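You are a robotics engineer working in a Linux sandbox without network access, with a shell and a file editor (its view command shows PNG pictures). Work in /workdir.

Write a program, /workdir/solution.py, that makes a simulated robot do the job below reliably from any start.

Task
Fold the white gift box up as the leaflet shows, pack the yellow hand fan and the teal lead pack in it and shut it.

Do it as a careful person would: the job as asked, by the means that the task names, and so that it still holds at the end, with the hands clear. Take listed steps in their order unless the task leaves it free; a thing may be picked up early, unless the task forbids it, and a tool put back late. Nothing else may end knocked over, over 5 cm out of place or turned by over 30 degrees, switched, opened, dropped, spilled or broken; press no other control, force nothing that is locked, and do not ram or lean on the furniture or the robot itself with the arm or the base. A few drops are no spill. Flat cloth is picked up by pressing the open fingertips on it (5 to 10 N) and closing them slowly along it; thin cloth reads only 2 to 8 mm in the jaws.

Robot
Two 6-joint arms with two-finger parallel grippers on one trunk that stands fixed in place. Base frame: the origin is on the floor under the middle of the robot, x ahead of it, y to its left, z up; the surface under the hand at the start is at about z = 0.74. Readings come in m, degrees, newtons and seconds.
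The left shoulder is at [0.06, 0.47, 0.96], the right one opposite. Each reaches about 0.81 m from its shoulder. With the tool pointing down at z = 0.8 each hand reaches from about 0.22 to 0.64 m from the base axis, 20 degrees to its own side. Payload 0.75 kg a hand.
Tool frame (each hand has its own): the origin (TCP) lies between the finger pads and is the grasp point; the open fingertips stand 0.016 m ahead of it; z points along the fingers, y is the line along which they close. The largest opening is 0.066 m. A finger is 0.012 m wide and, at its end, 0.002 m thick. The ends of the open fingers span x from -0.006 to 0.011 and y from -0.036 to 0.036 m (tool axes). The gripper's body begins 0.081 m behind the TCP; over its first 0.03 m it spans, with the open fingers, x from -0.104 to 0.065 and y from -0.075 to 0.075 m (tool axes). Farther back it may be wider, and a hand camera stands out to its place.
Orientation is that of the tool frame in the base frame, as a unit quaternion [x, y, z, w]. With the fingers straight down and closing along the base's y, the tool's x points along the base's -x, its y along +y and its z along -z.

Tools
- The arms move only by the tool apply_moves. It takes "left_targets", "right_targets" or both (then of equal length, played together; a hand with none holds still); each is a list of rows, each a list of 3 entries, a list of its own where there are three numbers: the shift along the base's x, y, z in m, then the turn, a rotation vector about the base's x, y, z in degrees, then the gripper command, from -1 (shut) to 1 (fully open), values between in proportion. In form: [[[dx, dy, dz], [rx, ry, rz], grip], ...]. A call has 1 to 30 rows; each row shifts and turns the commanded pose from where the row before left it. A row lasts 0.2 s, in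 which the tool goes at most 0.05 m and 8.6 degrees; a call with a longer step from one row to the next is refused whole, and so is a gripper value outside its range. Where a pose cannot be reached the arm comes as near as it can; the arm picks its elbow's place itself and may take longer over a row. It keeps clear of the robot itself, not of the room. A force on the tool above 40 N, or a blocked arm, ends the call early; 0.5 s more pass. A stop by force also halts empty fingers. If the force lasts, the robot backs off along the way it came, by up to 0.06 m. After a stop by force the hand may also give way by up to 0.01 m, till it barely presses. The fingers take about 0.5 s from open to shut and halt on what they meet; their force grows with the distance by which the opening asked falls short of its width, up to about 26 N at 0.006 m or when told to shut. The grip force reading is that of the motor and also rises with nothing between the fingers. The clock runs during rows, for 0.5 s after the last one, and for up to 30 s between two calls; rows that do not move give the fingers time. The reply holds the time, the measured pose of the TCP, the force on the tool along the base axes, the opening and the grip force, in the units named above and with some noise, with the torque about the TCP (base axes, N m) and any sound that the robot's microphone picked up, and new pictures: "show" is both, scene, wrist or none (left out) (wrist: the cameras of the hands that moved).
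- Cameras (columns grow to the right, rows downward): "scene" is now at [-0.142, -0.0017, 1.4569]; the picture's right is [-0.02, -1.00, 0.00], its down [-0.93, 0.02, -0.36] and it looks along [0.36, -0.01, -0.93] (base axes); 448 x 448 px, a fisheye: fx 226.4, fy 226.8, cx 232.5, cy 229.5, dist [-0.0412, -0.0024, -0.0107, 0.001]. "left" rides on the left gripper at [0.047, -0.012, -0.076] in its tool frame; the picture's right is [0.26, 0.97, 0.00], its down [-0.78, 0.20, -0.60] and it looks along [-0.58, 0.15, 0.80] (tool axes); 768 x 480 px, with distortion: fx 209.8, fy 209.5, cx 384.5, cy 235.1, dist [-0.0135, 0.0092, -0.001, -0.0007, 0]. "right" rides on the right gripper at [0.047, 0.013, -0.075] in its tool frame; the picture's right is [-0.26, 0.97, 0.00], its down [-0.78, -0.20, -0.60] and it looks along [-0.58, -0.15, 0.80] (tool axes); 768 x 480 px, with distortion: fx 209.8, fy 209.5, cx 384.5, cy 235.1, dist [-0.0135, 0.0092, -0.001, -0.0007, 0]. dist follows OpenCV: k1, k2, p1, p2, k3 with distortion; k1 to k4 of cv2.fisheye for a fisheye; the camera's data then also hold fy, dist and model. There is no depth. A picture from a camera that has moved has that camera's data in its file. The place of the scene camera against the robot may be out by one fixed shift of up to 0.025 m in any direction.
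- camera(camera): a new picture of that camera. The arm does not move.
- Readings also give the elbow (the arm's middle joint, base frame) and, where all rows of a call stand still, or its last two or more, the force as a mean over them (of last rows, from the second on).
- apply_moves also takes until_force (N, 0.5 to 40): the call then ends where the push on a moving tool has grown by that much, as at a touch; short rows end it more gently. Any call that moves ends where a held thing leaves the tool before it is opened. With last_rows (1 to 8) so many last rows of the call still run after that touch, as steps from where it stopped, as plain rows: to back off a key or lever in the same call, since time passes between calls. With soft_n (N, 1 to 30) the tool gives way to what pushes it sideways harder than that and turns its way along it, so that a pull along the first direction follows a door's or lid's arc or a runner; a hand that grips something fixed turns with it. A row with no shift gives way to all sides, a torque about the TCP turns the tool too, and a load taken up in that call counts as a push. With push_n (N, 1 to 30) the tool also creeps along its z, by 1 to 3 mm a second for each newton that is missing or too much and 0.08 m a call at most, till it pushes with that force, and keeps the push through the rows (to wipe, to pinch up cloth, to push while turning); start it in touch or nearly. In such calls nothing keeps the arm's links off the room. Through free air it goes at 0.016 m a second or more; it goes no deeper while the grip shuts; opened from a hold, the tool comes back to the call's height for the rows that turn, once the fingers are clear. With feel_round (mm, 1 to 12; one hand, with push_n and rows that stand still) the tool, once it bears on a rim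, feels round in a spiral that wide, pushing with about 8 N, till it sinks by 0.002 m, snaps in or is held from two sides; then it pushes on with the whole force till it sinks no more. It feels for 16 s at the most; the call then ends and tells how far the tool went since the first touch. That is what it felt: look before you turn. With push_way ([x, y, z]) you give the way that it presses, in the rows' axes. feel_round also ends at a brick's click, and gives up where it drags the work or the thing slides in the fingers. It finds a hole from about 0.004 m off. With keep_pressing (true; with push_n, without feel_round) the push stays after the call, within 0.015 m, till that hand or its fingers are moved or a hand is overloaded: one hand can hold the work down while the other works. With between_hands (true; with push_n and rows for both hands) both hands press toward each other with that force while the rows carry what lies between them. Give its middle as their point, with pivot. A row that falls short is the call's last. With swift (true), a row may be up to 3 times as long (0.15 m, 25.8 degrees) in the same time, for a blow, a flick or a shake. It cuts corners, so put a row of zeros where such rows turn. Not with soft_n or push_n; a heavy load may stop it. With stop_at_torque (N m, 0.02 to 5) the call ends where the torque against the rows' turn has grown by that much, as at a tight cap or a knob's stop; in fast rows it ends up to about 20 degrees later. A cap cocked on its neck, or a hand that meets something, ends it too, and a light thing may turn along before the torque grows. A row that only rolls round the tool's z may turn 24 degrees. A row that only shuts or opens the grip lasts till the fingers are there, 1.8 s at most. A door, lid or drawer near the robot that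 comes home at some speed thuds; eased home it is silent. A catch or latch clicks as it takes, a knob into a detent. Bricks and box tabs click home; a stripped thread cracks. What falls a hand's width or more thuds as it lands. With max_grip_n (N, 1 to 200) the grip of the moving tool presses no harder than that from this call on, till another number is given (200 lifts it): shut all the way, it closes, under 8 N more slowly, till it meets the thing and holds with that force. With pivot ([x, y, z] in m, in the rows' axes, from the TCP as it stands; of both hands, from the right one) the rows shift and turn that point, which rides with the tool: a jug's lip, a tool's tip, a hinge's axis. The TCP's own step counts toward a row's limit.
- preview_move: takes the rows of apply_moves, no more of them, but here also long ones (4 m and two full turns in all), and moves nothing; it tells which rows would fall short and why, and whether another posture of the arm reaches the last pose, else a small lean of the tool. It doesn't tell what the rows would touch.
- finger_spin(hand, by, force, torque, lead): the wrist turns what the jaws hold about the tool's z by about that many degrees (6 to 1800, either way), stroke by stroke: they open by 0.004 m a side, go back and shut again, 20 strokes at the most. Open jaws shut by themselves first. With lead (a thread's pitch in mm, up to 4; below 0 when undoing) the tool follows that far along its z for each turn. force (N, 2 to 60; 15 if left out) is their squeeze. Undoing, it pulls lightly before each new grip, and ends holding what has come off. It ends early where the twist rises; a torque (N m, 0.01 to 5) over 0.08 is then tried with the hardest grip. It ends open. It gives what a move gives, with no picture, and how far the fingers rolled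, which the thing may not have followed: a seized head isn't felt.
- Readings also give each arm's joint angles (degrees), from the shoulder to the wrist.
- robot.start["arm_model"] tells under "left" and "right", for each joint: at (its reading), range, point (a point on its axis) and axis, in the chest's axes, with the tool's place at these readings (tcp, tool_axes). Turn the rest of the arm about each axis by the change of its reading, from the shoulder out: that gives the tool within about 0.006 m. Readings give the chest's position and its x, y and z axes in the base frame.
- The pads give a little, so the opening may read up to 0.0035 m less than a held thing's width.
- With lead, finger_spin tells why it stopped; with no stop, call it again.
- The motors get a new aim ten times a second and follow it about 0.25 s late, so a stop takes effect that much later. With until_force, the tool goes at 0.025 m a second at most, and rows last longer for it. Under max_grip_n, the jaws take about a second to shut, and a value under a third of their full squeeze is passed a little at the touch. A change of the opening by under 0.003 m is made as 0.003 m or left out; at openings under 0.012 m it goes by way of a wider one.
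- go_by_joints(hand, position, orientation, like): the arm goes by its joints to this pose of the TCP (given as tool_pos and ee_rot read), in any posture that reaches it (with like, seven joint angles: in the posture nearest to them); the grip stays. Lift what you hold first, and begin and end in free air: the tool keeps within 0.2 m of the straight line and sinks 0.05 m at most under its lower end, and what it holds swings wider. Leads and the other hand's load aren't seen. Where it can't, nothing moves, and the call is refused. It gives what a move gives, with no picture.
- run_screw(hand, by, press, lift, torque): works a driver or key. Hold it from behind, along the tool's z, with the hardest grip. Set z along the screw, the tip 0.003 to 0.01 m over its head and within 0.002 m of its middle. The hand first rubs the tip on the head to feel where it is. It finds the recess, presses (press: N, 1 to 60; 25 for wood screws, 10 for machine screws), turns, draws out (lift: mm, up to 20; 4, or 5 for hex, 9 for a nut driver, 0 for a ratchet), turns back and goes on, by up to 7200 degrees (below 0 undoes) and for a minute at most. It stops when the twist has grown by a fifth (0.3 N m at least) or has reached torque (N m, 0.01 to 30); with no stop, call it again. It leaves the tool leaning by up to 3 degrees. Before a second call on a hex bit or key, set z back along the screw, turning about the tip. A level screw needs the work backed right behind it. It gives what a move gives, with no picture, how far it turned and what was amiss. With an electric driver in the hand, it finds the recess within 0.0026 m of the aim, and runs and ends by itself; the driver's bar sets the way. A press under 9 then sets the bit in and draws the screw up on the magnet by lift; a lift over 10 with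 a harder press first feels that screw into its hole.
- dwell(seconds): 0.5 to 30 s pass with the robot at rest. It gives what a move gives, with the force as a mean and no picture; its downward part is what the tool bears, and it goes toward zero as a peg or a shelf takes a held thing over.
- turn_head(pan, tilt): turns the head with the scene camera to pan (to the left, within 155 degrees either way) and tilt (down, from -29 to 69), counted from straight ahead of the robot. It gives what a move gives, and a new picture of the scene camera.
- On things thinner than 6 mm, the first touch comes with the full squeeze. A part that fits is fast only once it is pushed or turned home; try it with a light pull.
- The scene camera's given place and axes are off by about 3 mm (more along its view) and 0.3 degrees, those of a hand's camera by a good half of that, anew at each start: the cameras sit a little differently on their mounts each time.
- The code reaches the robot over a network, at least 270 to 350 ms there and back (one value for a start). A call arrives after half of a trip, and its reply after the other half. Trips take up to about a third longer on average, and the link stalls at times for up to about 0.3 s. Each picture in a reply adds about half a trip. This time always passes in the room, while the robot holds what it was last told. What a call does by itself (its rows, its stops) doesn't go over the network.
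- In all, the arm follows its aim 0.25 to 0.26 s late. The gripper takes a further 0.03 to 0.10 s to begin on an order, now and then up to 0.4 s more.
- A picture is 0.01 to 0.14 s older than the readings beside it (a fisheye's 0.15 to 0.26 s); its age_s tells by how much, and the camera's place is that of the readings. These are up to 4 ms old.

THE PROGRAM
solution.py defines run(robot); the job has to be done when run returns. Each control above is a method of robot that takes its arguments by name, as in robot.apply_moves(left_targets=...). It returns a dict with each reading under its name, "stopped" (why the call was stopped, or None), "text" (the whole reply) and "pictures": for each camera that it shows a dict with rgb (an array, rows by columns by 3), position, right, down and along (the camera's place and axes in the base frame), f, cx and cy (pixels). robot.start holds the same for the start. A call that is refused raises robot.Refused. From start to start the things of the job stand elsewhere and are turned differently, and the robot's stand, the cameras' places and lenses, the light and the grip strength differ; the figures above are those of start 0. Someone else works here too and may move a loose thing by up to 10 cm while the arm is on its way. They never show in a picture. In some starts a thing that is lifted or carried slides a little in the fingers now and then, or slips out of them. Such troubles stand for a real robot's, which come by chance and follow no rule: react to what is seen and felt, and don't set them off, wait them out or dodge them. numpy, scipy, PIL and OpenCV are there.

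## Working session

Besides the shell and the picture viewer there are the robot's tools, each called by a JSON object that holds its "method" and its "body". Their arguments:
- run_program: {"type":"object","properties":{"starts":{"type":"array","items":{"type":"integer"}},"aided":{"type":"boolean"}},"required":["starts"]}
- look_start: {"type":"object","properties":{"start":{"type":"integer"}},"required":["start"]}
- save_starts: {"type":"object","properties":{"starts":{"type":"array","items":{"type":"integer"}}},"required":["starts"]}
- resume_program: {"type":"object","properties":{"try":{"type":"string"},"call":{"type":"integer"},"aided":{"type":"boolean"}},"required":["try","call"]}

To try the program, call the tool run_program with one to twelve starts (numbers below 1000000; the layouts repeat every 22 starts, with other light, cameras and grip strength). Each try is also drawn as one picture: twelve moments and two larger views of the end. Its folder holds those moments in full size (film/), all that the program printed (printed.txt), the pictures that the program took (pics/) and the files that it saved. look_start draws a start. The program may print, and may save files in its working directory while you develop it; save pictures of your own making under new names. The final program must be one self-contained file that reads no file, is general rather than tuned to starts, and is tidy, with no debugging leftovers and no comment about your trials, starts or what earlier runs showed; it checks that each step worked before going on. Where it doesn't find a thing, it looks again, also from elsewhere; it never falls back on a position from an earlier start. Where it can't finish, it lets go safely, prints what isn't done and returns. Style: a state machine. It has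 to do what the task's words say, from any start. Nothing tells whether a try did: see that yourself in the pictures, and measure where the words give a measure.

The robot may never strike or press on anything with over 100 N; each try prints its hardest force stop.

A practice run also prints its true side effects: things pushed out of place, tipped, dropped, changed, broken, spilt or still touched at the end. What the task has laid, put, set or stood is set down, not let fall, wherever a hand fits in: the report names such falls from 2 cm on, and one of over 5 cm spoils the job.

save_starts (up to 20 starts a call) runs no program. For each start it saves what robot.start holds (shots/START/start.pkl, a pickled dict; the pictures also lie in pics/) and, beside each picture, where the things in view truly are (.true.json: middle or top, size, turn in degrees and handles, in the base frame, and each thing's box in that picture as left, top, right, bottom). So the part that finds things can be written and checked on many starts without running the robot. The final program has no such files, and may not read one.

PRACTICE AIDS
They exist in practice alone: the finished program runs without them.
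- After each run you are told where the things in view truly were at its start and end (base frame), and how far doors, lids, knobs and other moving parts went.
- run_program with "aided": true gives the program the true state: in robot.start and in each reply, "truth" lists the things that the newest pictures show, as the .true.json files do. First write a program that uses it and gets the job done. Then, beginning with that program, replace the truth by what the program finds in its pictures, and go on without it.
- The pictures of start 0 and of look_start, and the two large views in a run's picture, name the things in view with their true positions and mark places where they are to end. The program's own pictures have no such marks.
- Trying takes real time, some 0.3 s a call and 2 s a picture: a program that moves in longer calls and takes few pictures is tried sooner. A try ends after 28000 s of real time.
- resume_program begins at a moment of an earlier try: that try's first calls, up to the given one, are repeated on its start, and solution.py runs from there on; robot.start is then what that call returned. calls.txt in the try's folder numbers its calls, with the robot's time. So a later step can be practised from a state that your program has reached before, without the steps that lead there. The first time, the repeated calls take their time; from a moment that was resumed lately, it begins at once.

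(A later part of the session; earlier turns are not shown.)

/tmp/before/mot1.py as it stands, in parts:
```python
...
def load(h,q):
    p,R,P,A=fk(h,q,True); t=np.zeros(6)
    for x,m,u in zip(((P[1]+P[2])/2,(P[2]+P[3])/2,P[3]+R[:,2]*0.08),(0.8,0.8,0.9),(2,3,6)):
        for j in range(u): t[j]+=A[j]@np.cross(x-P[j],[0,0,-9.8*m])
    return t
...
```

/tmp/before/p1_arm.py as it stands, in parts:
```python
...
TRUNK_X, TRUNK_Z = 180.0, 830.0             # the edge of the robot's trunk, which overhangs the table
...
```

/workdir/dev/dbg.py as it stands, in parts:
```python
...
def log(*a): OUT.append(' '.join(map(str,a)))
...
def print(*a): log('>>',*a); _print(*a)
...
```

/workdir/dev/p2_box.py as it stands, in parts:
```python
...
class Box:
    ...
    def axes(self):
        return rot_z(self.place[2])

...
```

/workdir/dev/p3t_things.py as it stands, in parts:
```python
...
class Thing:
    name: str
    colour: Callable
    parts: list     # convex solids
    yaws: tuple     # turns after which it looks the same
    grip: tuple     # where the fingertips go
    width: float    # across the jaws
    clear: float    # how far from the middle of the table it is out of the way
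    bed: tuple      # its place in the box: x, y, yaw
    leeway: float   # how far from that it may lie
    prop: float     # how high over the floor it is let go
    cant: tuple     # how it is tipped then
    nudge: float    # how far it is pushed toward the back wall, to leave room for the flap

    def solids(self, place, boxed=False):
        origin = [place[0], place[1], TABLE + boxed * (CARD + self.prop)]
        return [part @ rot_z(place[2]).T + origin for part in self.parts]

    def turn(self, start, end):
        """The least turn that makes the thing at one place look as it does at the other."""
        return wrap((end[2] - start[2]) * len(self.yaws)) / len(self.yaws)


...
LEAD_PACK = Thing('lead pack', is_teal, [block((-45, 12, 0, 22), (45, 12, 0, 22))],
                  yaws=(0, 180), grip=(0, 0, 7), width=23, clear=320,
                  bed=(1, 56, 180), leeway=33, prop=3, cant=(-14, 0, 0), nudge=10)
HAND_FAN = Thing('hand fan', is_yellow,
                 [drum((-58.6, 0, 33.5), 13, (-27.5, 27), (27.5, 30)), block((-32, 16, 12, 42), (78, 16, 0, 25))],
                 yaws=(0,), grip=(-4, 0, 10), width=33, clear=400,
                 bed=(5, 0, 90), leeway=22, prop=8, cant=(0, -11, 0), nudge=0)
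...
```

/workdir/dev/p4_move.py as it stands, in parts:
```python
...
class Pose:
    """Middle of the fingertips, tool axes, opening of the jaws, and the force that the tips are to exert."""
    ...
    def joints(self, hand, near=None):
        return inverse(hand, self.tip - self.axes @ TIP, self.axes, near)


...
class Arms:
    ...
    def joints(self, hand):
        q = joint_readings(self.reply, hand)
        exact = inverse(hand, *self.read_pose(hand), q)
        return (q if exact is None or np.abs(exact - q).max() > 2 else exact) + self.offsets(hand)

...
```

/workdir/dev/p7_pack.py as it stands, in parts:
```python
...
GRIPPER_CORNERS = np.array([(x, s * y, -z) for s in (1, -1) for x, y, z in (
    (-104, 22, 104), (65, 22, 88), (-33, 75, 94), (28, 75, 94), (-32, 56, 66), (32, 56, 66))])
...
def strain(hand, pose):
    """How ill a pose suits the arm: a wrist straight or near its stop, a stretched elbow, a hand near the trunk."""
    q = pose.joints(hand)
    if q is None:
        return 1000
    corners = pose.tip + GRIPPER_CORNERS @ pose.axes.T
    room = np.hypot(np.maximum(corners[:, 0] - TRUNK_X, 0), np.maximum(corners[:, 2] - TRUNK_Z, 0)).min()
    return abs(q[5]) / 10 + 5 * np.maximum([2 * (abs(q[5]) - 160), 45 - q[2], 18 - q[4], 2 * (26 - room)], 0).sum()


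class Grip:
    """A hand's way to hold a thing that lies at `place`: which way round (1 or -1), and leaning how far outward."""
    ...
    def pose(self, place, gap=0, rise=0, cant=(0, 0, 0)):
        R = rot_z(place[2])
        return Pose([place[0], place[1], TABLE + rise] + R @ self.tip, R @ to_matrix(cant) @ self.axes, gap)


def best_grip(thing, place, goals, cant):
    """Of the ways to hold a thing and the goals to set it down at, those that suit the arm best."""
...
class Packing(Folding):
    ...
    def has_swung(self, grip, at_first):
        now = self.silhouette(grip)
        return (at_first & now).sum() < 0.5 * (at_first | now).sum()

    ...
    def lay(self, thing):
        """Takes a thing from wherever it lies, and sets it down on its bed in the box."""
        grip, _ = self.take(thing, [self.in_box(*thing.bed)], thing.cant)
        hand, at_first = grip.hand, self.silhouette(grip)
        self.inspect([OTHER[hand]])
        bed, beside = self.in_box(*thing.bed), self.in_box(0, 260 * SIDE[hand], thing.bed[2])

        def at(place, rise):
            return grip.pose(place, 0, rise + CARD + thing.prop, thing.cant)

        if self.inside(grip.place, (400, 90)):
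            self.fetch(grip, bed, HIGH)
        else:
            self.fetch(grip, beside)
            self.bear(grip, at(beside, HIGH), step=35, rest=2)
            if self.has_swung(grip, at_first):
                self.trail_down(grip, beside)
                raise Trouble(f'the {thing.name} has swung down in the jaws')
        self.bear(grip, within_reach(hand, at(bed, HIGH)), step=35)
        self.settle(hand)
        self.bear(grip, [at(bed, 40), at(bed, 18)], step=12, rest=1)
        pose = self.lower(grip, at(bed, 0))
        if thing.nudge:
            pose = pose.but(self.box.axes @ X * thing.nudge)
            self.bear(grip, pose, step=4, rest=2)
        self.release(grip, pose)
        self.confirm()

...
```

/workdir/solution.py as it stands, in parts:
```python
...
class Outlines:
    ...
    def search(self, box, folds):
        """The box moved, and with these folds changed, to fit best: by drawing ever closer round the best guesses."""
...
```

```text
truly, at the end (base frame, m): white gift box middle [0.369, -0.011, 0.741], turned -90.0 degrees; white gift box right wall top middle [0.369, -0.127, 0.816], turned to 96.4 degrees (shut 90.0, open 0.0); white gift box left wall top middle [0.369, 0.105, 0.816], turned to 88.0 degrees (shut 90.0, open 0.0); white gift box right lid wing middle [0.37, -0.117, 0.786], turned to 97.9 degrees (shut 90.0, open 0.0); white gift box right outer wall middle [0.369, -0.129, 0.779], turned to 89.7 degrees (shut 90.0, open 0.0); white gift box right inner wall middle [0.369, -0.124, 0.779], turned to 83.0 degrees (shut 90.0, open 0.0); white gift box left outer wall middle [0.369, 0.108, 0.779], turned to 89.7 degrees (shut 90.0, open 0.0); white gift box left lid wing middle [0.37, 0.094, 0.786], turned to 100.4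 degrees (shut 90.0, open 0.0); white gift box left inner wall middle [0.369, 0.103, 0.779], turned to 91.5 degrees (shut 90.0, open 0.0); white gift box lid middle [0.369, -0.011, 0.814], turned to 91.3 degrees (shut 90.0, open 0.0); white gift box back wall middle [0.422, -0.011, 0.779], turned to 91.0 degrees (shut 90.0, open 0.0); white gift box front wall middle [0.315, -0.011, 0.778], turned to 89.3 degrees (shut 90.0, open 0.0); white gift box tuck flap middle [0.317, -0.011, 0.777], turned to 88.4 degrees (shut 90.0, open 0.0); gift box leaflet middle [0.767, -0.139, 0.873], turned -91.0 degrees
truly, parts that move: white gift box right lid wing turns from 90 (shut) to 0 (open) degrees: 0 at the start, 0 to 172 on the way, 97.9 at the end; white gift box right back ear turns from 90 (shut) to 0 (open) degrees: 0 at the start, -73.4 to 153.5 on the way, 89.5 at the end; white gift box right inner wall turns from 90 (shut) to 0 (open) degrees: 0 at the start, 0 to 95 on the way, 83 at the end; white gift box right wall top turns from 90 (shut) to 0 (open) degrees: 0 at the start, -2.1 to 97.2 on the way, 96.4 at the end; white gift box right outer wall turns from 90 (shut) to 0 (open) degrees: -0 at the start, -0.1 to 90.3 on the way, 89.7 at the end; white gift box left outer wall turns from 90 (shut) to 0 (open) degrees: -0 at the start, -0.3 to 90.3 on the way, 89.7 at the end; white gift box left front ear turns from 90 (shut) to 0 (open) degrees: -0 at the start, -74.5 to 161.8 on the way, 89.5 at the end; white gift box left wall top turns from 90 (shut) to 0 (open) degrees: 0 at the start, -3.5 to 94.1 on the way, 88 at the end
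Done: the box is folded, packed and shut.
n345 real 1004 (369, -11, 0.0, 0) lid=91

start 236: the program ran to its end; ended at 841 s after 381 calls; force stops 0; side effects: none; picture: runs/100_start236/film.png
truly, at the start (base frame, m): white gift box middle [0.283, -0.063, 0.741], turned -94.0 degrees; yellow hand fan middle [0.38, 0.341, 0.774], turned -58.0 degrees; white gift box inside top [0.287, -0.063, 0.742], turned -94.0 degrees; teal lead pack middle [0.405, -0.329, 0.751], turned -14.0 degrees; white gift box left wall top middle [0.296, 0.132, 0.741], turned to 0.0 degrees (shut 90.0, open 0.0); white gift box left outer wall middle [0.294, 0.093, 0.741], turned to -0.0 degrees (shut 90.0, open 0.0); white gift box left back ear middle [0.382, 0.07, 0.741], turned to 0.0 degrees (shut 90.0, open 0.0); white gift box left inner wall middle [0.299, 0.172, 0.741], turned to 0.0 degrees (shut 90.0, open 0.0); white gift box left front ear middle [0.203, 0.083, 0.741], turned to -0.0 degrees (shut 90.0, open 0.0); white gift box left lid wing middle [0.473, 0.063, 0.741], turned to 0.0 degrees (shut 90.0, open 0.0); white gift box right outer wall middle [0.272, -0.219, 0.741], turned to -0.0 degrees (shut 90.0, open 0.0); white gift box right back ear middle [0.362, -0.208, 0.741], turned to 0.0 degrees (shut 90.0, open 0.0); white gift box right wall top middle [0.269, -0.258, 0.741], turned to 0.0 degrees (shut 90.0, open 0.0); white gift box right inner wall middle [0.267, -0.297, 0.741], turned to 0.0 degrees (shut 90.0, open 0.0); white gift box right front ear middle [0.184, -0.196, 0.741], turned to -0.0 degrees (shut 90.0, open 0.0); white gift box back wall middle [0.374, -0.069, 0.741], turned to -0.0 degrees (shut 90.0, open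 0.0)
truly, at the end (base frame, m): white gift box right wall top middle [0.38, -0.127, 0.816], turned to 96.8 degrees (shut 90.0, open 0.0); white gift box left wall top middle [0.39, 0.105, 0.816], turned to 87.9 degrees (shut 90.0, open 0.0); white gift box right lid wing middle [0.381, -0.118, 0.786], turned to 95.5 degrees (shut 90.0, open 0.0); white gift box right outer wall middle [0.38, -0.129, 0.779], turned to 89.7 degrees (shut 90.0, open 0.0); white gift box right inner wall middle [0.38, -0.124, 0.779], turned to 82.6 degrees (shut 90.0, open 0.0); white gift box left outer wall middle [0.39, 0.108, 0.779], turned to 89.7 degrees (shut 90.0, open 0.0); white gift box left lid wing middle [0.391, 0.094, 0.786], turned to 100.7 degrees (shut 90.0, open 0.0); white gift box left inner wall middle [0.39, 0.103, 0.779], turned to 91.6 degrees (shut 90.0, open 0.0); white gift box lid middle [0.385, -0.011, 0.814], turned to 91.5 degrees (shut 90.0, open 0.0); white gift box back wall middle [0.438, -0.013, 0.779], turned to 90.8 degrees (shut 90.0, open 0.0); white gift box front wall middle [0.331, -0.008, 0.778], turned to 89.3 degrees (shut 90.0, open 0.0); white gift box tuck flap middle [0.333, -0.008, 0.777], turned to 88.2 degrees (shut 90.0, open 0.0); gift box leaflet middle [0.724, -0.033, 0.873], turned -90.0 degrees
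truly, parts that move: white gift box left wall top turns from 90 (shut) to 0 (open) degrees: 0 at the start, -3.4 to 94.7 on the way, 87.9 at the end; white gift box left outer wall turns from 90 (shut) to 0 (open) degrees: -0 at the start, -0.4 to 90.3 on the way, 89.7 at the end; white gift box left back ear turns from 90 (shut) to 0 (open) degrees: 0 at the start, -76.7 to 154.5 on the way, 89.5 at the end; white gift box left inner wall turns from 90 (shut) to 0 (open) degrees: 0 at the start, 0 to 107.5 on the way, 91.6 at the end; white gift box left front ear turns from 90 (shut) to 0 (open) degrees: -0 at the start, -74.5 to 159.9 on the way, 89.5 at the end; white gift box left lid wing turns from 90 (shut) to 0 (open) degrees: 0 at the start, 0 to 172 on the way, 100.7 at the end; white gift box right outer wall turns from 90 (shut) to 0 (open) degrees: -0 at the start, -0 to 90.3 on the way, 89.7 at the end; white gift box right back ear turns from 90 (shut) to 0 (open) degrees: 0 at the start, -76.7 to 152.4 on the way, 89.5 at the end
Done: the box is folded, packed and shut.
n381 real 1059 (385, -11, -3.0, 0) lid=92

start 237: the program ran to its end; ended at 830 s after 366 calls; force stops 1, the hardest at 40 N; side effects: none; picture: runs/100_start237/film.png
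truly, at the start (base frame, m): white gift box middle [0.281, 0.018, 0.741], turned -100.0 degrees; yellow hand fan middle [0.514, 0.338, 0.774], turned -45.0 degrees; white gift box inside top [0.285, 0.018, 0.742], turned -100.0 degrees; teal lead pack middle [0.49, -0.234, 0.751], turned 69.0 degrees; white gift box left inner wall middle [0.321, 0.25, 0.741], turned to 0.0 degrees (shut 90.0, open 0.0); white gift box left wall top middle [0.314, 0.211, 0.741], turned to 0.0 degrees (shut 90.0, open 0.0); white gift box left back ear middle [0.393, 0.141, 0.741], turned to 0.0 degrees (shut 90.0, open 0.0); white gift box right back ear middle [0.345, -0.135, 0.741], turned to 0.0 degrees (shut 90.0, open 0.0); white gift box left outer wall middle [0.307, 0.172, 0.741], turned to -0.0 degrees (shut 90.0, open 0.0); white gift box right outer wall middle [0.254, -0.135, 0.741], turned to -0.0 degrees (shut 90.0, open 0.0); white gift box left lid wing middle [0.483, 0.124, 0.741], turned to 0.0 degrees (shut 90.0, open 0.0); white gift box right lid wing middle [0.436, -0.149, 0.741], turned to 0.0 degrees (shut 90.0, open 0.0); white gift box back wall middle [0.371, 0.003, 0.741], turned to -0.0 degrees (shut 90.0, open 0.0); white gift box right wall top middle [0.248, -0.175, 0.741], turned to 0.0 degrees (shut 90.0, open 0.0); white gift box right inner wall middle [0.241, -0.213, 0.741], turned to 0.0 degrees (shut 90.0, open 0.0); white gift box lid middle [0.459, -0.012, 0.741], turned to -0.0 degrees (shut 90.0, open 0.0)
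truly, at the end (base frame, m): white gift box middle [0.377, -0.009, 0.741], turned -91.0 degrees; white gift box right wall top middle [0.375, -0.125, 0.816], turned to 89.5 degrees (shut 90.0, open 0.0); white gift box left wall top middle [0.378, 0.107, 0.816], turned to 87.5 degrees (shut 90.0, open 0.0); white gift box right lid wing middle [0.377, -0.116, 0.786], turned to 96.5 degrees (shut 90.0, open 0.0); white gift box right outer wall middle [0.375, -0.127, 0.779], turned to 89.7 degrees (shut 90.0, open 0.0); white gift box right inner wall middle [0.375, -0.122, 0.779], turned to 90.1 degrees (shut 90.0, open 0.0); white gift box left outer wall middle [0.378, 0.11, 0.779], turned to 89.7 degrees (shut 90.0, open 0.0); white gift box left lid wing middle [0.379, 0.096, 0.786], turned to 100.7 degrees (shut 90.0, open 0.0); white gift box left inner wall middle [0.378, 0.105, 0.779], turned to 91.9 degrees (shut 90.0, open 0.0); white gift box lid middle [0.377, -0.009, 0.814], turned to 91.5 degrees (shut 90.0, open 0.0); white gift box back wall middle [0.43, -0.009, 0.779], turned to 90.8 degrees (shut 90.0, open 0.0); white gift box front wall middle [0.323, -0.008, 0.778], turned to 89.4 degrees (shut 90.0, open 0.0); gift box leaflet middle [0.715, 0.006, 0.873], turned -92.0 degrees
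truly, parts that move: white gift box left inner wall turns from 90 (shut) to 0 (open) degrees: 0 at the start, 0 to 107.7 on the way, 91.9 at the end; white gift box left wall top turns from 90 (shut) to 0 (open) degrees: 0 at the start, -3.6 to 95.1 on the way, 87.5 at the end; white gift box left back ear turns from 90 (shut) to 0 (open) degrees: 0 at the start, -76.4 to 151.5 on the way, 89.5 at the end; white gift box right back ear turns from 90 (shut) to 0 (open) degrees: 0 at the start, -76.4 to 154.2 on the way, 89.5 at the end; white gift box left outer wall turns from 90 (shut) to 0 (open) degrees: -0 at the start, -0.4 to 90.3 on the way, 89.7 at the end; white gift box right outer wall turns from 90 (shut) to 0 (open) degrees: -0 at the start, -0 to 90 on the way, 89.7 at the end; white gift box left lid wing turns from 90 (shut) to 0 (open) degrees: 0 at the start, 0 to 172 on the way, 100.7 at the end; white gift box right lid wing turns from 90 (shut) to 0 (open) degrees: 0 at the start, 0 to 172 on the way, 96.5 at the end
Done: the box is folded, packed and shut.
n366 real 1078 (377, -9, -1.0, 0) lid=92

start 238: the program ran to its end; ended at 836 s after 355 calls; force stops 0; side effects: none; picture: runs/100_start238/film.png
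truly, at the start (base frame, m): white gift box middle [0.287, -0.013, 0.741], turned -96.0 degrees; yellow hand fan middle [0.45, 0.432, 0.774], turned -149.0 degrees; white gift box inside top [0.291, -0.013, 0.742], turned -96.0 degrees; teal lead pack middle [0.424, -0.341, 0.751], turned 107.0 degrees; white gift box left back ear middle [0.392, 0.116, 0.741], turned to 0.0 degrees (shut 90.0, open 0.0); white gift box left wall top middle [0.31, 0.182, 0.741], turned to 0.0 degrees (shut 90.0, open 0.0); white gift box left outer wall middle [0.305, 0.142, 0.741], turned to -0.0 degrees (shut 90.0, open 0.0); white gift box left inner wall middle [0.314, 0.221, 0.741], turned to 0.0 degrees (shut 90.0, open 0.0); white gift box left lid wing middle [0.483, 0.104, 0.741], turned to 0.0 degrees (shut 90.0, open 0.0); white gift box left front ear middle [0.215, 0.136, 0.741], turned to -0.0 degrees (shut 90.0, open 0.0); white gift box back wall middle [0.378, -0.023, 0.741], turned to -0.0 degrees (shut 90.0, open 0.0); white gift box lid middle [0.467, -0.033, 0.741], turned to -0.0 degrees (shut 90.0, open 0.0); white gift box right outer wall middle [0.27, -0.168, 0.741], turned to -0.0 degrees (shut 90.0, open 0.0); white gift box right front ear middle [0.183, -0.142, 0.741], turned to -0.0 degrees (shut 90.0, open 0.0); white gift box right wall top middle [0.265, -0.207, 0.741], turned to 0.0 degrees (shut 90.0, open 0.0); white gift box right back ear middle [0.36, -0.162, 0.741], turned to 0.0 degrees (shut 90.0, open 0.0)
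truly, at the end (base frame, m): white gift box middle [0.378, -0.001, 0.741], turned -90.0 degrees; white gift box right wall top middle [0.379, -0.118, 0.816], turned to 95.7 degrees (shut 90.0, open 0.0); white gift box left wall top middle [0.378, 0.115, 0.816], turned to 89.0 degrees (shut 90.0, open 0.0); white gift box right lid wing middle [0.38, -0.109, 0.786], turned to 95.4 degrees (shut 90.0, open 0.0); white gift box right outer wall middle [0.379, -0.12, 0.779], turned to 89.7 degrees (shut 90.0, open 0.0); white gift box right inner wall middle [0.379, -0.115, 0.779], turned to 83.7 degrees (shut 90.0, open 0.0); white gift box left outer wall middle [0.378, 0.117, 0.779], turned to 89.7 degrees (shut 90.0, open 0.0); white gift box left lid wing middle [0.379, 0.103, 0.786], turned to 100.6 degrees (shut 90.0, open 0.0); white gift box left inner wall middle [0.378, 0.112, 0.779], turned to 90.4 degrees (shut 90.0, open 0.0); white gift box lid middle [0.378, -0.001, 0.814], turned to 91.4 degrees (shut 90.0, open 0.0); white gift box back wall middle [0.431, -0.001, 0.779], turned to 90.8 degrees (shut 90.0, open 0.0); white gift box front wall middle [0.324, -0.001, 0.778], turned to 89.4 degrees (shut 90.0, open 0.0); white gift box tuck flap middle [0.327, -0.001, 0.777], turned to 88.2 degrees (shut 90.0, open 0.0); gift box leaflet middle [0.724, 0.039, 0.873], turned -90.0 degrees; manual carton middle [0.7, -0.45, 0.795], turned -88.0 degrees
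truly, parts that move: white gift box left back ear turns from 90 (shut) to 0 (open) degrees: 0 at the start, -74.9 to 151.7 on the way, 89.5 at the end; white gift box left wall top turns from 90 (shut) to 0 (open) degrees: 0 at the start, -3.4 to 97.3 on the way, 89 at the end; white gift box left outer wall turns from 90 (shut) to 0 (open) degrees: -0 at the start, -0.5 to 89.8 on the way, 89.7 at the end; white gift box left inner wall turns from 90 (shut) to 0 (open) degrees: 0 at the start, 0 to 93.5 on the way, 90.4 at the end; white gift box left lid wing turns from 90 (shut) to 0 (open) degrees: 0 at the start, 0 to 172 on the way, 100.6 at the end; white gift box left front ear turns from 90 (shut) to 0 (open) degrees: -0 at the start, -75.1 to 164 on the way, 89.5 at the end; white gift box back wall turns from 90 (shut) to 0 (open) degrees: -0 at the start, -0 to 165.4 on the way, 90.8 at the end; white gift box lid turns from 90 (shut) to 0 (open) degrees: -0 at the start, -140 to 91.4 on the way, 91.4 at the end
Done: the box is folded, packed and shut.
n355 real 1054 (378, -1, 0.0, 0) lid=91

start 239: the program ran to its end; ended at 798 s after 349 calls; force stops 0; side effects: none; picture: runs/100_start239/film.png
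truly, at the start (base frame, m): white gift box middle [0.329, -0.056, 0.741], turned -66.0 degrees; yellow hand fan middle [0.431, 0.339, 0.774], turned 126.0 degrees; white gift box inside top [0.333, -0.054, 0.742], turned -66.0 degrees; teal lead pack middle [0.32, -0.406, 0.751], turned 152.0 degrees; white gift box left back ear middle [0.353, 0.108, 0.741], turned to 0.0 degrees (shut 90.0, open 0.0); white gift box left outer wall middle [0.265, 0.086, 0.741], turned to -0.0 degrees (shut 90.0, open 0.0); white gift box left wall top middle [0.248, 0.122, 0.741], turned to 0.0 degrees (shut 90.0, open 0.0); white gift box left lid wing middle [0.437, 0.145, 0.741], turned to 0.0 degrees (shut 90.0, open 0.0); white gift box left inner wall middle [0.232, 0.158, 0.741], turned to 0.0 degrees (shut 90.0, open 0.0); white gift box back wall middle [0.412, -0.018, 0.741], turned to -0.0 degrees (shut 90.0, open 0.0); white gift box left front ear middle [0.19, 0.034, 0.741], turned to -0.0 degrees (shut 90.0, open 0.0); white gift box right front ear middle [0.306, -0.22, 0.741], turned to -0.0 degrees (shut 90.0, open 0.0); white gift box right outer wall middle [0.394, -0.198, 0.741], turned to -0.0 degrees (shut 90.0, open 0.0); white gift box lid middle [0.494, 0.019, 0.741], turned to -0.0 degrees (shut 90.0, open 0.0); white gift box front wall middle [0.247, -0.094, 0.741], turned to -0.0 degrees (shut 90.0, open 0.0); white gift box right wall top middle [0.41, -0.234, 0.741], turned to 0.0 degrees (shut 90.0, open 0.0)
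truly, at the end (base frame, m): white gift box middle [0.396, -0.002, 0.741], turned -94.0 degrees; white gift box right wall top middle [0.387, -0.118, 0.816], turned to 96.6 degrees (shut 90.0, open 0.0); white gift box left wall top middle [0.405, 0.114, 0.816], turned to 87.8 degrees (shut 90.0, open 0.0); white gift box right lid wing middle [0.388, -0.108, 0.786], turned to 97.9 degrees (shut 90.0, open 0.0); white gift box right outer wall middle [0.386, -0.12, 0.779], turned to 89.7 degrees (shut 90.0, open 0.0); white gift box right inner wall middle [0.387, -0.115, 0.779], turned to 82.8 degrees (shut 90.0, open 0.0); white gift box left outer wall middle [0.405, 0.116, 0.779], turned to 89.7 degrees (shut 90.0, open 0.0); white gift box left lid wing middle [0.405, 0.102, 0.786], turned to 101.3 degrees (shut 90.0, open 0.0); white gift box left inner wall middle [0.404, 0.111, 0.779], turned to 91.6 degrees (shut 90.0, open 0.0); white gift box left back ear middle [0.434, 0.112, 0.776], turned to 89.5 degrees (shut 90.0, open 0.0); white gift box lid middle [0.396, -0.002, 0.814], turned to 91.4 degrees (shut 90.0, open 0.0); white gift box back wall middle [0.448, -0.006, 0.779], turned to 90.9 degrees (shut 90.0, open 0.0); white gift box front wall middle [0.342, 0.002, 0.778], turned to 89.4 degrees (shut 90.0, open 0.0); white gift box tuck flap middle [0.344, 0.002, 0.777], turned to 88.3 degrees (shut 90.0, open 0.0); gift box leaflet middle [0.77, 0.021, 0.873], turned -90.0 degrees
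truly, parts that move: white gift box left back ear turns from 90 (shut) to 0 (open) degrees: 0 at the start, -76.6 to 153.8 on the way, 89.5 at the end; white gift box left outer wall turns from 90 (shut) to 0 (open) degrees: -0 at the start, -0.1 to 90.3 on the way, 89.7 at the end; white gift box left wall top turns from 90 (shut) to 0 (open) degrees: 0 at the start, -3.6 to 93.5 on the way, 87.8 at the end; white gift box left lid wing turns from 90 (shut) to 0 (open) degrees: 0 at the start, 0 to 172 on the way, 101.3 at the end; white gift box left inner wall turns from 90 (shut) to 0 (open) degrees: 0 at the start, -0.1 to 106.1 on the way, 91.6 at the end; white gift box back wall turns from 90 (shut) to 0 (open) degrees: -0 at the start, -0 to 165.9 on the way, 90.9 at the end; white gift box left front ear turns from 90 (shut) to 0 (open) degrees: -0 at the start, -75.1 to 162.7 on the way, 89.5 at the end; white gift box right front ear turns from 90 (shut) to 0 (open) degrees: -0 at the start, -75.1 to 171.5 on the way, 89.5 at the end
Done: the box is folded, packed and shut.
n349 real 1058 (396, -2, -4.0, 0) lid=91

start 240: the program ran to its end; ended at 818 s after 363 calls; force stops 1, the hardest at 40 N; side effects: none; picture: runs/100_start240/film.png
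truly, at the start (base frame, m): white gift box middle [0.282, -0.07, 0.741], turned -114.0 degrees; yellow hand fan middle [0.406, 0.406, 0.774], turned -71.0 degrees; white gift box inside top [0.285, -0.072, 0.742], turned -114.0 degrees; teal lead pack middle [0.278, -0.391, 0.751], turned -70.0 degrees; white gift box left wall top middle [0.361, 0.109, 0.741], turned to 0.0 degrees (shut 90.0, open 0.0); white gift box left outer wall middle [0.345, 0.073, 0.741], turned to -0.0 degrees (shut 90.0, open 0.0); white gift box left inner wall middle [0.377, 0.145, 0.741], turned to 0.0 degrees (shut 90.0, open 0.0); white gift box left front ear middle [0.257, 0.094, 0.741], turned to -0.0 degrees (shut 90.0, open 0.0); white gift box left back ear middle [0.42, 0.022, 0.741], turned to 0.0 degrees (shut 90.0, open 0.0); white gift box right lid wing middle [0.391, -0.27, 0.741], turned to 0.0 degrees (shut 90.0, open 0.0); white gift box right back ear middle [0.307, -0.234, 0.741], turned to 0.0 degrees (shut 90.0, open 0.0); white gift box lid middle [0.447, -0.143, 0.741], turned to -0.0 degrees (shut 90.0, open 0.0); white gift box front wall middle [0.199, -0.033, 0.741], turned to -0.0 degrees (shut 90.0, open 0.0); white gift box back wall middle [0.365, -0.107, 0.741], turned to -0.0 degrees (shut 90.0, open 0.0); white gift box left lid wing middle [0.503, -0.017, 0.741], turned to 0.0 degrees (shut 90.0, open 0.0); white gift box tuck flap middle [0.527, -0.179, 0.741], turned to -0.0 degrees (shut 90.0, open 0.0)
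truly, at the end (base frame, m): white gift box right wall top middle [0.387, -0.116, 0.816], turned to 96.3 degrees (shut 90.0, open 0.0); white gift box left wall top middle [0.387, 0.116, 0.816], turned to 88.6 degrees (shut 90.0, open 0.0); white gift box right lid wing middle [0.388, -0.106, 0.786], turned to 97.7 degrees (shut 90.0, open 0.0); white gift box right outer wall middle [0.387, -0.119, 0.779], turned to 89.7 degrees (shut 90.0, open 0.0); white gift box left outer wall middle [0.387, 0.118, 0.779], turned to 89.7 degrees (shut 90.0, open 0.0); white gift box left lid wing middle [0.388, 0.104, 0.786], turned to 101.1 degrees (shut 90.0, open 0.0); white gift box left inner wall middle [0.387, 0.113, 0.779], turned to 90.8 degrees (shut 90.0, open 0.0); white gift box right inner wall middle [0.387, -0.113, 0.779], turned to 83.2 degrees (shut 90.0, open 0.0); white gift box lid middle [0.387, 0.0, 0.814], turned to 91.3 degrees (shut 90.0, open 0.0); white gift box back wall middle [0.44, 0.0, 0.779], turned to 91.0 degrees (shut 90.0, open 0.0); white gift box front wall middle [0.333, 0.0, 0.778], turned to 89.4 degrees (shut 90.0, open 0.0); white gift box tuck flap middle [0.335, 0.0, 0.777], turned to 88.4 degrees (shut 90.0, open 0.0); gift box leaflet middle [0.71, 0.029, 0.873], turned -92.0 degrees
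truly, parts that move: white gift box left wall top turns from 90 (shut) to 0 (open) degrees: 0 at the start, -0.7 to 94.8 on the way, 88.6 at the end; white gift box left outer wall turns from 90 (shut) to 0 (open) degrees: -0 at the start, -0.4 to 90.1 on the way, 89.7 at the end; white gift box left inner wall turns from 90 (shut) to 0 (open) degrees: 0 at the start, -0.2 to 106.9 on the way, 90.8 at the end; white gift box left front ear turns from 90 (shut) to 0 (open) degrees: -0 at the start, -74.5 to 162.6 on the way, 89.5 at the end; white gift box left back ear turns from 90 (shut) to 0 (open) degrees: 0 at the start, -73.2 to 151.3 on the way, 89.5 at the end; white gift box right lid wing turns from 90 (shut) to 0 (open) degrees: 0 at the start, 0 to 172 on the way, 97.7 at the end; white gift box right back ear turns from 90 (shut) to 0 (open) degrees: 0 at the start, -73.2 to 157.2 on the way, 89.5 at the end; white gift box lid turns from 90 (shut) to 0 (open) degrees: -0 at the start, -140 to 91.5 on the way, 91.3 at the end
Done: the box is folded, packed and shut.
n363 real 1076 (387, 0, 0.0, 0) lid=91

start 241: the program ran to its end; ended at 814 s after 361 calls; force stops 1, the hardest at 40 N; side effects: none; picture: runs/100_start241/film.png
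truly, at the start (base frame, m): white gift box middle [0.286, -0.005, 0.741], turned -113.0 degrees; yellow hand fan middle [0.313, 0.425, 0.774], turned 110.0 degrees; white gift box inside top [0.289, -0.007, 0.742], turned -113.0 degrees; teal lead pack middle [0.352, -0.41, 0.751], turned -48.0 degrees; white gift box right lid wing middle [0.398, -0.203, 0.741], turned to 0.0 degrees (shut 90.0, open 0.0); white gift box right back ear middle [0.313, -0.169, 0.741], turned to 0.0 degrees (shut 90.0, open 0.0); white gift box lid middle [0.452, -0.076, 0.741], turned to -0.0 degrees (shut 90.0, open 0.0); white gift box back wall middle [0.369, -0.041, 0.741], turned to -0.0 degrees (shut 90.0, open 0.0); white gift box right outer wall middle [0.225, -0.149, 0.741], turned to -0.0 degrees (shut 90.0, open 0.0); white gift box right wall top middle [0.209, -0.185, 0.741], turned to 0.0 degrees (shut 90.0, open 0.0); white gift box tuck flap middle [0.532, -0.11, 0.741], turned to -0.0 degrees (shut 90.0, open 0.0); white gift box left outer wall middle [0.347, 0.138, 0.741], turned to -0.0 degrees (shut 90.0, open 0.0); white gift box right inner wall middle [0.194, -0.221, 0.741], turned to 0.0 degrees (shut 90.0, open 0.0); white gift box left wall top middle [0.362, 0.175, 0.741], turned to 0.0 degrees (shut 90.0, open 0.0); white gift box left front ear middle [0.258, 0.158, 0.741], turned to -0.0 degrees (shut 90.0, open 0.0); white gift box left back ear middle [0.422, 0.088, 0.741], turned to 0.0 degrees (shut 90.0, open 0.0)
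truly, at the end (base frame, m): white gift box middle [0.382, -0.002, 0.741], turned -95.0 degrees; white gift box left wall top middle [0.391, 0.114, 0.816], turned to 88.0 degrees (shut 90.0, open 0.0); white gift box right wall top middle [0.373, -0.118, 0.816], turned to 91.2 degrees (shut 90.0, open 0.0); white gift box right lid wing middle [0.375, -0.11, 0.786], turned to 92.7 degrees (shut 90.0, open 0.0); white gift box left outer wall middle [0.392, 0.116, 0.779], turned to 89.7 degrees (shut 90.0, open 0.0); white gift box left lid wing middle [0.392, 0.103, 0.786], turned to 100.2 degrees (shut 90.0, open 0.0); white gift box right outer wall middle [0.373, -0.12, 0.779], turned to 89.7 degrees (shut 90.0, open 0.0); white gift box left inner wall middle [0.391, 0.111, 0.779], turned to 91.5 degrees (shut 90.0, open 0.0); white gift box right inner wall middle [0.373, -0.115, 0.779], turned to 88.9 degrees (shut 90.0, open 0.0); white gift box left back ear middle [0.42, 0.111, 0.776], turned to 89.5 degrees (shut 90.0, open 0.0); white gift box lid middle [0.382, -0.002, 0.814], turned to 91.4 degrees (shut 90.0, open 0.0); white gift box back wall middle [0.435, -0.006, 0.779], turned to 90.8 degrees (shut 90.0, open 0.0); white gift box front wall middle [0.328, 0.002, 0.778], turned to 89.4 degrees (shut 90.0, open 0.0); white gift box tuck flap middle [0.331, 0.002, 0.777], turned to 88.2 degrees (shut 90.0, open 0.0); gift box leaflet middle [0.712, -0.01, 0.873], turned -90.0 degrees
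truly, parts that move: white gift box right lid wing turns from 90 (shut) to 0 (open) degrees: 0 at the start, 0 to 172 on the way, 92.7 at the end; white gift box right back ear turns from 90 (shut) to 0 (open) degrees: 0 at the start, -73 to 150.4 on the way, 89.5 at the end; white gift box lid turns from 90 (shut) to 0 (open) degrees: -0 at the start, -140 to 91.5 on the way, 91.4 at the end; white gift box back wall turns from 90 (shut) to 0 (open) degrees: -0 at the start, -0 to 164.9 on the way, 90.8 at the end; white gift box right outer wall turns from 90 (shut) to 0 (open) degrees: -0 at the start, -0 to 90.3 on the way, 89.7 at the end; white gift box right wall top turns from 90 (shut) to 0 (open) degrees: 0 at the start, 0 to 97.7 on the way, 91.2 at the end; white gift box tuck flap turns from 90 (shut) to 0 (open) degrees: -0 at the start, -0 to 112.7 on the way, 88.2 at the end; white gift box left outer wall turns from 90 (shut) to 0 (open) degrees: -0 at the start, -0.6 to 90.3 on the way, 89.7 at the end
Done: the box is folded, packed and shut.
n361 real 1089 (382, -2, -5.0, 0) lid=91
```

```bash
cd /workdir; for d in runs/100_start*; do echo -n "${d##*start} "; grep "\. iou" $d/dbg.txt | awk '{printf "%s %s (%s/%s) | ", $4,$6,$7,$8}'; echo; done; grep -h "!!" runs/100_start*/dbg.txt | grep -v click | sed 's/[0-9]\+/N/g' | sort | uniq -c | cut -c1-160; n=$(grep -n "Trouble" runs/100_start234/dbg.txt | head -1 | cut -d: -f1); sed -n "1,$((n+22))p" runs/100_start234/dbg.txt | cut -c1-130
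```

```text
222 pack 0.97 (13416/13329) | fan 0.91 (65207/63311) | 
231 pack 0.99 (12894/12902) | fan 0.96 (53314/51861) | 
232 pack 0.92 (12859/11969) | fan 0.96 (45849/46517) | 
233 pack 0.98 (14229/14119) | fan 0.88 (61480/62227) | 
234 pack 0.98 (13426/13341) | fan 0.97 (45324/46267) | 
235 pack 0.00 (13346/12238) | fan 0.97 (60963/60026) | 
236 pack 0.94 (13197/12744) | fan 0.92 (61328/60627) | 
237 pack 0.97 (13781/13617) | fan 0.94 (62657/60861) | 
238 pack 0.98 (11831/11804) | fan 0.97 (44298/44521) | 
239 pack 0.79 (17924/14410) | fan 0.96 (43169/44555) | 
240 pack 0.98 (12741/12766) | fan 0.95 (66545/64671) | 
241 pack 0.98 (13354/13373) | fan 0.93 (66006/65754) | 
      1   !! N None ["left hand out of reach, approached as far as the arm can: row N (row N: the arm would meet the robot's body; short by N.N m and N.N degree
      2   !! N stopped in row N (left hand): the force on the tool passed its limit at N N (the readings are from after the stop); the commanded pose is now the
     18   !! N stopped in row N (left hand): the held thing left the tool; the commanded pose is now the measured one []
      6   !! N stopped in row N (right hand): the force on the tool passed its limit at N N (the readings are from after the stop); the commanded pose is now th
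      5   !! N stopped in row N (right hand): the held thing left the tool; the commanded pose is now the measured one []
== find the box 0 t0
#4 survey | box=(254,21,5.0,0) fan=(250,371,774,147,0) pack=(374,-389,751,-11,0)
  survey 1426 [255.9  21.1   5. ] gauge [ 1.9  0.1 -0. ]
== clear the table 7 t18
  . seen lead pack scene 0.83 [ 378.5 -387.4  -11.4] err [2.6 1.4]
  . seen lead pack left 0.02 [238.3 628.5 180.2] err [-137.6 1017.3]
  . seen lead pack right 0.72 [ 375.5 -389.1  168.9] err [-0.4 -0.2]
  . seen hand fan scene 0.71 [258.1 368.2 147.8] err [ 6.3 -2.9]
  . seen hand fan left 0.71 [256.5 369.  144.8] err [ 4.6 -2.1]
  . seen hand fan right 0.00 None 
  . seen hand fan left 0.65 [255.  369.9 145.8] err [ 3.2 -1.2]
#18 take<clear_tabl l e[ 0 -1 -1] | 
  . seen hand fan left 1.21 [254.2 369.9 145.5] err [ 2.4 -1.3]
  !! 20 None ["left hand out of reach, approached as far as the arm can: row 4 (row 4: the arm would meet the robot's body; short 
>> Trouble in "clear the table": a pose is out of reach.
#23 back_off<take_stock l e[0 0 0] r e[-1  1  0] | 
#24 back_off<take_stock l e[ 3  0 -1] r e[ 0  2 -1] | 
  insp(482+27601* 483+27599) 28 t54 [255.  21.   5.] err [-0.7 -0.2  0.1] 
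== clear the table 28 t54
  . seen hand fan left 0.85 [256.4 368.4 146.3] err [ 4.6 -2.8]
#31 take<clear_tabl l e[ 0  0 -2] | 
  . seen hand fan left 0.83 [255.8 369.3 146.3] err [ 4.  -1.8]
#33 take<clear_tabl l e[-3  1  0] w35.0 | fan=(251,372,775,147,3)
#34 bear<fetch l e[ 0  0 -1] w35.0 | fan=(254,372,792,146,4)
#35 bear<fetch l e[-1 -1  1] w35.0 | fan=(417,455,794,-180,3)
#36 bear<lower l e[2 0 0] w35.0 | fan=(419,456,787,-180,3)
#37 bear<lower l e[1 0 0] w35.0 | fan=(419,456,781,-179,3)
#38 bear<lower l e[1 0 0] w35.0 | fan=(418,456,776,-179,3)
#39 release<put_down l e[ 0 -1  0] | fan=(417,454,774,-179,1)
#40 release<put_down l e[ 1 -1  1] | 
== centre the flat box 40 t80
#45 hold<pin r e[-3  2 -1] | 
  insp(129+7769* 129+7767) 46 t91 [256.  20.   5.] err [-0.2 -1.3  0.2] 
#48 scoop<crease_win l e[-1 -1 -1] | 
#49 scoop<crease_win l e[-1 -5  4] | lw=67
#50 scoop<crease_win l e[ -1 -17  26] | lw=100
#51 scoop<crease_win l e[  1 -17  25] | lw=102
```

```bash
cd /workdir; grep -h "out of reach" runs/0[89]*_start*/dbg.txt runs/100_start*/dbg.txt | grep '!!' | cut -c1-260; grep -l "meet the robot" runs/0[89]*_start*/dbg.txt runs/100_start*/dbg.txt; grep -n "TRUNK_X" dev/p1_arm.py; cat > dev/q22.py <<'P'
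import sys,glob
exec(open('/workdir/dev/viewer.py').read().split("if __name__")[0])
for f in('p5_hands',): exec(open(f'{D}/{f}.py').read())
exec(open(D+'/p7_pack.py').read().split('class Packing')[0])
np.set_printoptions(precision=1,suppress=True,linewidth=200)
for run,ns in(('100_start234',(20,33)),('098_start212',None)):
    L=pickle.load(open(f'/workdir/runs/{run}/log.pkl','rb'))
    for l in L:
        if (ns and l['n'] in ns) or (not ns and l['tag'].startswith('take<clear') and l['goal']['left']['gap']==0):
            p=Pose(**l['goal']['left']); c=p.tip+GRIPPER_CORNERS@p.axes.T
            room=np.hypot(np.maximum(c[:,0]-TRUNK_X,0),np.maximum(c[:,2]-TRUNK_Z,0)); k=room.argmin()
            print(run,l['n'],p.tip,'z',p.axes[:,2]*10,'room %.0f'%room[k],GRIPPER_CORNERS[k],c[k],p.joints('left'),l['error']['left'][:6])
P
python3 dev/q22.py
```

```text
  !! 319 None ['left hand out of reach, approached as far as the arm can: row 8 (row 8: the arm would meet the other arm; short by 0.016 m and 7.0 degrees)']
  !! 20 None ["left hand out of reach, approached as far as the arm can: row 4 (row 4: the arm would meet the robot's body; short by 0.012 m and 0.0 degrees)"]
runs/100_start234/dbg.txt
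19:TRUNK_X, TRUNK_Z = 180.0, 830.0             # the edge of the robot's trunk, which overhangs the table
100_start234 20 [257.5 367.6 753. ] z [-0.6 -1.  -9.9] room 24 [-32  56 -66] [204.2 346.  825.2] [ 20.7  10.  147.8  16.4  24.5 151.7] [ 0.4  0.4 -0.5 -1.1  0.4 -2.2]
100_start234 33 [259.2 367.1 755.3] z [-2.3 -1.  -9.7] room 40 [ 32 -56 -66] [219.5 344.8 835.6] [ 18.1  15.1 139.3  16.   37.9 -28.3] [ 0.4  0.4 -0.5 -1.1  0.4 -2.2]
098_start212 21 [257.1 366.9 757. ] z [-0.6 -1.  -9.9] room 23 [ 65 -22 -88] [196.2 393.1 846.8] [ 21.2   9.5 146.9  15.7  25.7 -26.2] [ 0.3  0.4 -0.5 -1.1  0.4 -2.4]
```

```bash
cd /workdir; python3 - <<'P'
p='dev/p7_pack.py'; s=open(p).read()
s=s.replace("2 * (26 - room)","2 * (32 - room)")
s=s.replace("if self.has_swung(grip, at_first):","if thing.lopsided and self.has_swung(grip, at_first):")
open(p,'w').write(s)
p='dev/p3t_things.py'; s=open(p).read()
s=s.replace("""    width: float    # across the jaws
""","""    width: float    # across the jaws
    lopsided: bool  # whether its weight can swing it down between them
""")
s=s.replace("width=23, clear=320","width=23, lopsided=False, clear=320").replace("width=33, clear=400","width=33, lopsided=True, clear=400")
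open(p,'w').write(s)
P
cat > dev/q23.py <<'P'
"""grips chosen for all layouts"""
import sys,glob,json
exec(open('/workdir/dev/viewer.py').read().split("if __name__")[0])
exec(open(f'{D}/p5_hands.py').read()); exec(open(D+'/p7_pack.py').read().split('class Packing')[0])
seen=set()
for d in sorted(glob.glob('/workdir/runs/09[78]_start*')+glob.glob('/workdir/runs/100_start*')):
    k=int(d.split('start')[1])%22
    if k in seen: continue
    seen.add(k); T=open(d+'/dbg.txt').read(); out=[]
    for t,key in((HAND_FAN,'fan'),(LEAD_PACK,'pack')):
        v=eval(re.search(key+r'=(\([^)]*\))',T).group(1)); p=np.array([v[0],v[1],v[3]],float)
        g,goal=best_grip(t,p,[np.array([420,np.sign(p[1])*(t.clear+55),y]) for y in(0,180)],(0,0,0))
        out.append('%s %s away %d strain %.0f'%(key,p.astype(int),g.away,strain(g.hand,g.pose(g.place))))
    print(k,*out)
P
python3 dev/q23.py; ./mk $(cd dev; ls p[1-9]*_*.py); awk 'length>120' solution.py | wc -l; python3 -m pyflakes solution.py 2>&1 | head; wc -l solution.py; cp -r dev dev_bak_101
```

```text
8 fan [389 400  90] away 0 strain 8 pack [ 542 -295 -152] away 0 strain 1
9 fan [451 248 -67] away 0 strain 3 pack [ 295 -485 -116] away 0 strain 4
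14 fan [250 371 147] away 22 strain 3 pack [ 374 -389  -11] away 0 strain 2
15 fan [504 304 -79] away 0 strain 5 pack [ 413 -484  146] away 0 strain 2
16 fan [380 341 -58] away 0 strain 3 pack [ 405 -329  -14] away 0 strain 3
17 fan [514 338 -45] away 0 strain 2 pack [ 490 -233   69] away 0 strain 3
18 fan [ 450  432 -149] away 0 strain 5 pack [ 424 -341  107] away 0 strain 7
19 fan [431 339 126] away 0 strain 5 pack [ 320 -406  152] away 0 strain 3
20 fan [406 406 -71] away 0 strain 5 pack [ 278 -391  -70] away 12 strain 8
21 fan [313 425 110] away 0 strain 9 pack [ 352 -410  -48] away 0 strain 4
0 fan [522 285 -55] away 0 strain 3 pack [ 353 -448   29] away 0 strain 2
1 fan [439 250 139] away 0 strain 1 pack [ 325 -320 -145] away 0 strain 0
2 fan [448 446 -15] away 0 strain 1 pack [ 440 -285 -155] away 0 strain 0
3 fan [549 343  13] away 0 strain 2 pack [ 421 -259  108] away 0 strain 6
4 fan [510 328  47] away 0 strain 6 pack [ 312 -442  -11] away 0 strain 1
5 fan [553 484 107] away 0 strain 9 pack [ 510 -275 -106] away 0 strain 4
6 fan [428 422  74] away 0 strain 6 pack [ 420 -283   80] away 0 strain 4
7 fan [540 305 -92] away 0 strain 6 pack [ 391 -346  -88] away 0 strain 5
10 fan [338 397 154] away 0 strain 17 pack [ 364 -353  -33] away 0 strain 4
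11 fan [433 377 113] away 0 strain 7 pack [ 486 -211   34] away 0 strain 0
12 fan [437 383  13] away 0 strain 2 pack [ 570 -195   61] away 0 strain 4
13 fan [507 245 -12] away 0 strain 1 pack [ 480 -331   77] away 0 strain 5
0
python3.13: No module named pyflakes
1886 solution.py
```

```bash
cd /workdir; cat > dev/q24.py <<'P'
import sys
exec(open('/workdir/dev/viewer.py').read().split("if __name__")[0])
exec(open(f'{D}/p5_hands.py').read()); exec(open(D+'/p7_pack.py').read().split('class Packing')[0])
for t,P in((HAND_FAN,([250,371,147],[254,370,146],[257,368,146])),(LEAD_PACK,([278,-391,-70],[282,-391,-70]))):
  for p in P:
    p=np.array(p,float); h='left' if p[1]>0 else 'right'; out=[]
    for flip in(1,-1):
        for away in(0,12,22):
            g=Grip(h,t,p,flip,away); pose=g.pose(p); c=pose.tip+GRIPPER_CORNERS@pose.axes.T
            room=np.hypot(np.maximum(c[:,0]-TRUNK_X,0),np.maximum(c[:,2]-TRUNK_Z,0)).min()
            out.append('%d/%d: r%.0f c%.0f+%.0f'%(flip,away,room,3*away+strain(h,pose),min(strain(h,g.pose(np.array([420,np.sign(p[1])*(t.clear+55),y]))) for y in(0,180))))
    print(p,*out,sep=' | ')
P
python3 dev/q24.py; grep -h "away" runs/100_start*/dbg.txt | awk '{print $4,$NF}' | sort | uniq -c
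```

```text
[250. 371. 147.] | 1/0: r4 c381+0 | 1/12: r21 c165+2 | 1/22: r34 c81+3 | -1/0: r0 c377+0 | -1/12: r18 c181+1 | -1/22: r34 c69+1
[254. 370. 146.] | 1/0: r4 c350+0 | 1/12: r24 c129+2 | 1/22: r38 c81+4 | -1/0: r0 c375+0 | -1/12: r21 c148+1 | -1/22: r38 c69+1
[257. 368. 146.] | 1/0: r4 c358+0 | 1/12: r27 c105+2 | 1/22: r41 c81+4 | -1/0: r2 c350+0 | -1/12: r23 c124+1 | -1/22: r41 c69+1
[ 278. -391.  -70.] | 1/0: r28 c49+1 | 1/12: r55 c42+2 | 1/22: r71 c73+3 | -1/0: r27 c64+2 | -1/12: r55 c47+10 | -1/22: r71 c77+6
[ 282. -391.  -70.] | 1/0: r31 c14+1 | 1/12: r59 c42+2 | 1/22: r75 c73+3 | -1/0: r30 c30+2 | -1/12: r59 c47+10 | -1/22: r75 c77+6
     11 fan 0
      1 fan 12
     12 pack 0
```

```bash
cd /workdir; python3 - <<'P'
import ast,re
s=open('solution.py').read(); t=ast.parse(s)
names=set()
for n in ast.walk(t):
    if isinstance(n,(ast.FunctionDef,ast.ClassDef)): names.add(n.name)
for n in t.body:
    if isinstance(n,ast.Assign):
        for x in ast.walk(n.targets[0]):
            if isinstance(x,ast.Name): names.add(x.id)
    if isinstance(n,(ast.Import,ast.ImportFrom)):
        for a in n.names: names.add((a.asname or a.name).split('.')[0])
print([n for n in names if len(re.findall(r'\b'+n+r'\b',s))<2])
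P
grep -n -i -E "truth|debug|start [0-9]|open\(|pickle|trial|\brun [0-9]" solution.py; grep -n "print(" solution.py; head -24 solution.py; cp solution.py sol_101.py
```

```text
['run']
1874:            print(f'Trouble in "{state}": {trouble}.')
1880:        print('Done: the box is folded, packed and shut.')
1885:        print(f'The hands could not be taken clear: {trouble}.')
1886:    print('Not done: ' + ', '.join(still_to_do(state)) + '.')
"""Fold the white gift box, pack the hand fan and the lead pack in it, and shut it."""
import re
from collections import Counter
from collections.abc import Callable
from dataclasses import dataclass
from functools import partial

import cv2
import numpy as np
from scipy.spatial.transform import Rotation

# ---------------------------------------------------------------- geometry and kinematics
# Lengths are in mm and angles in degrees throughout; only the robot's own calls use metres.

HANDS = ('left', 'right')
SIDE = {'left': 1, 'right': -1}
OTHER = {'left': 'right', 'right': 'left'}
TABLE = 740.0
TRUNK_X, TRUNK_Z = 180.0, 830.0             # the edge of the robot's trunk, which overhangs the table
UP = np.array([0.0, 0.0, 1.0])
TIP = np.array([2.5, 0.0, 16.0])            # middle of the shut fingertips in the tool frame
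UPPER_ARM = np.array([59.55, 0.0, 300.0])
FOREARM, WRIST = 300.0, 199.8
SPIN_LIMIT = 172
```

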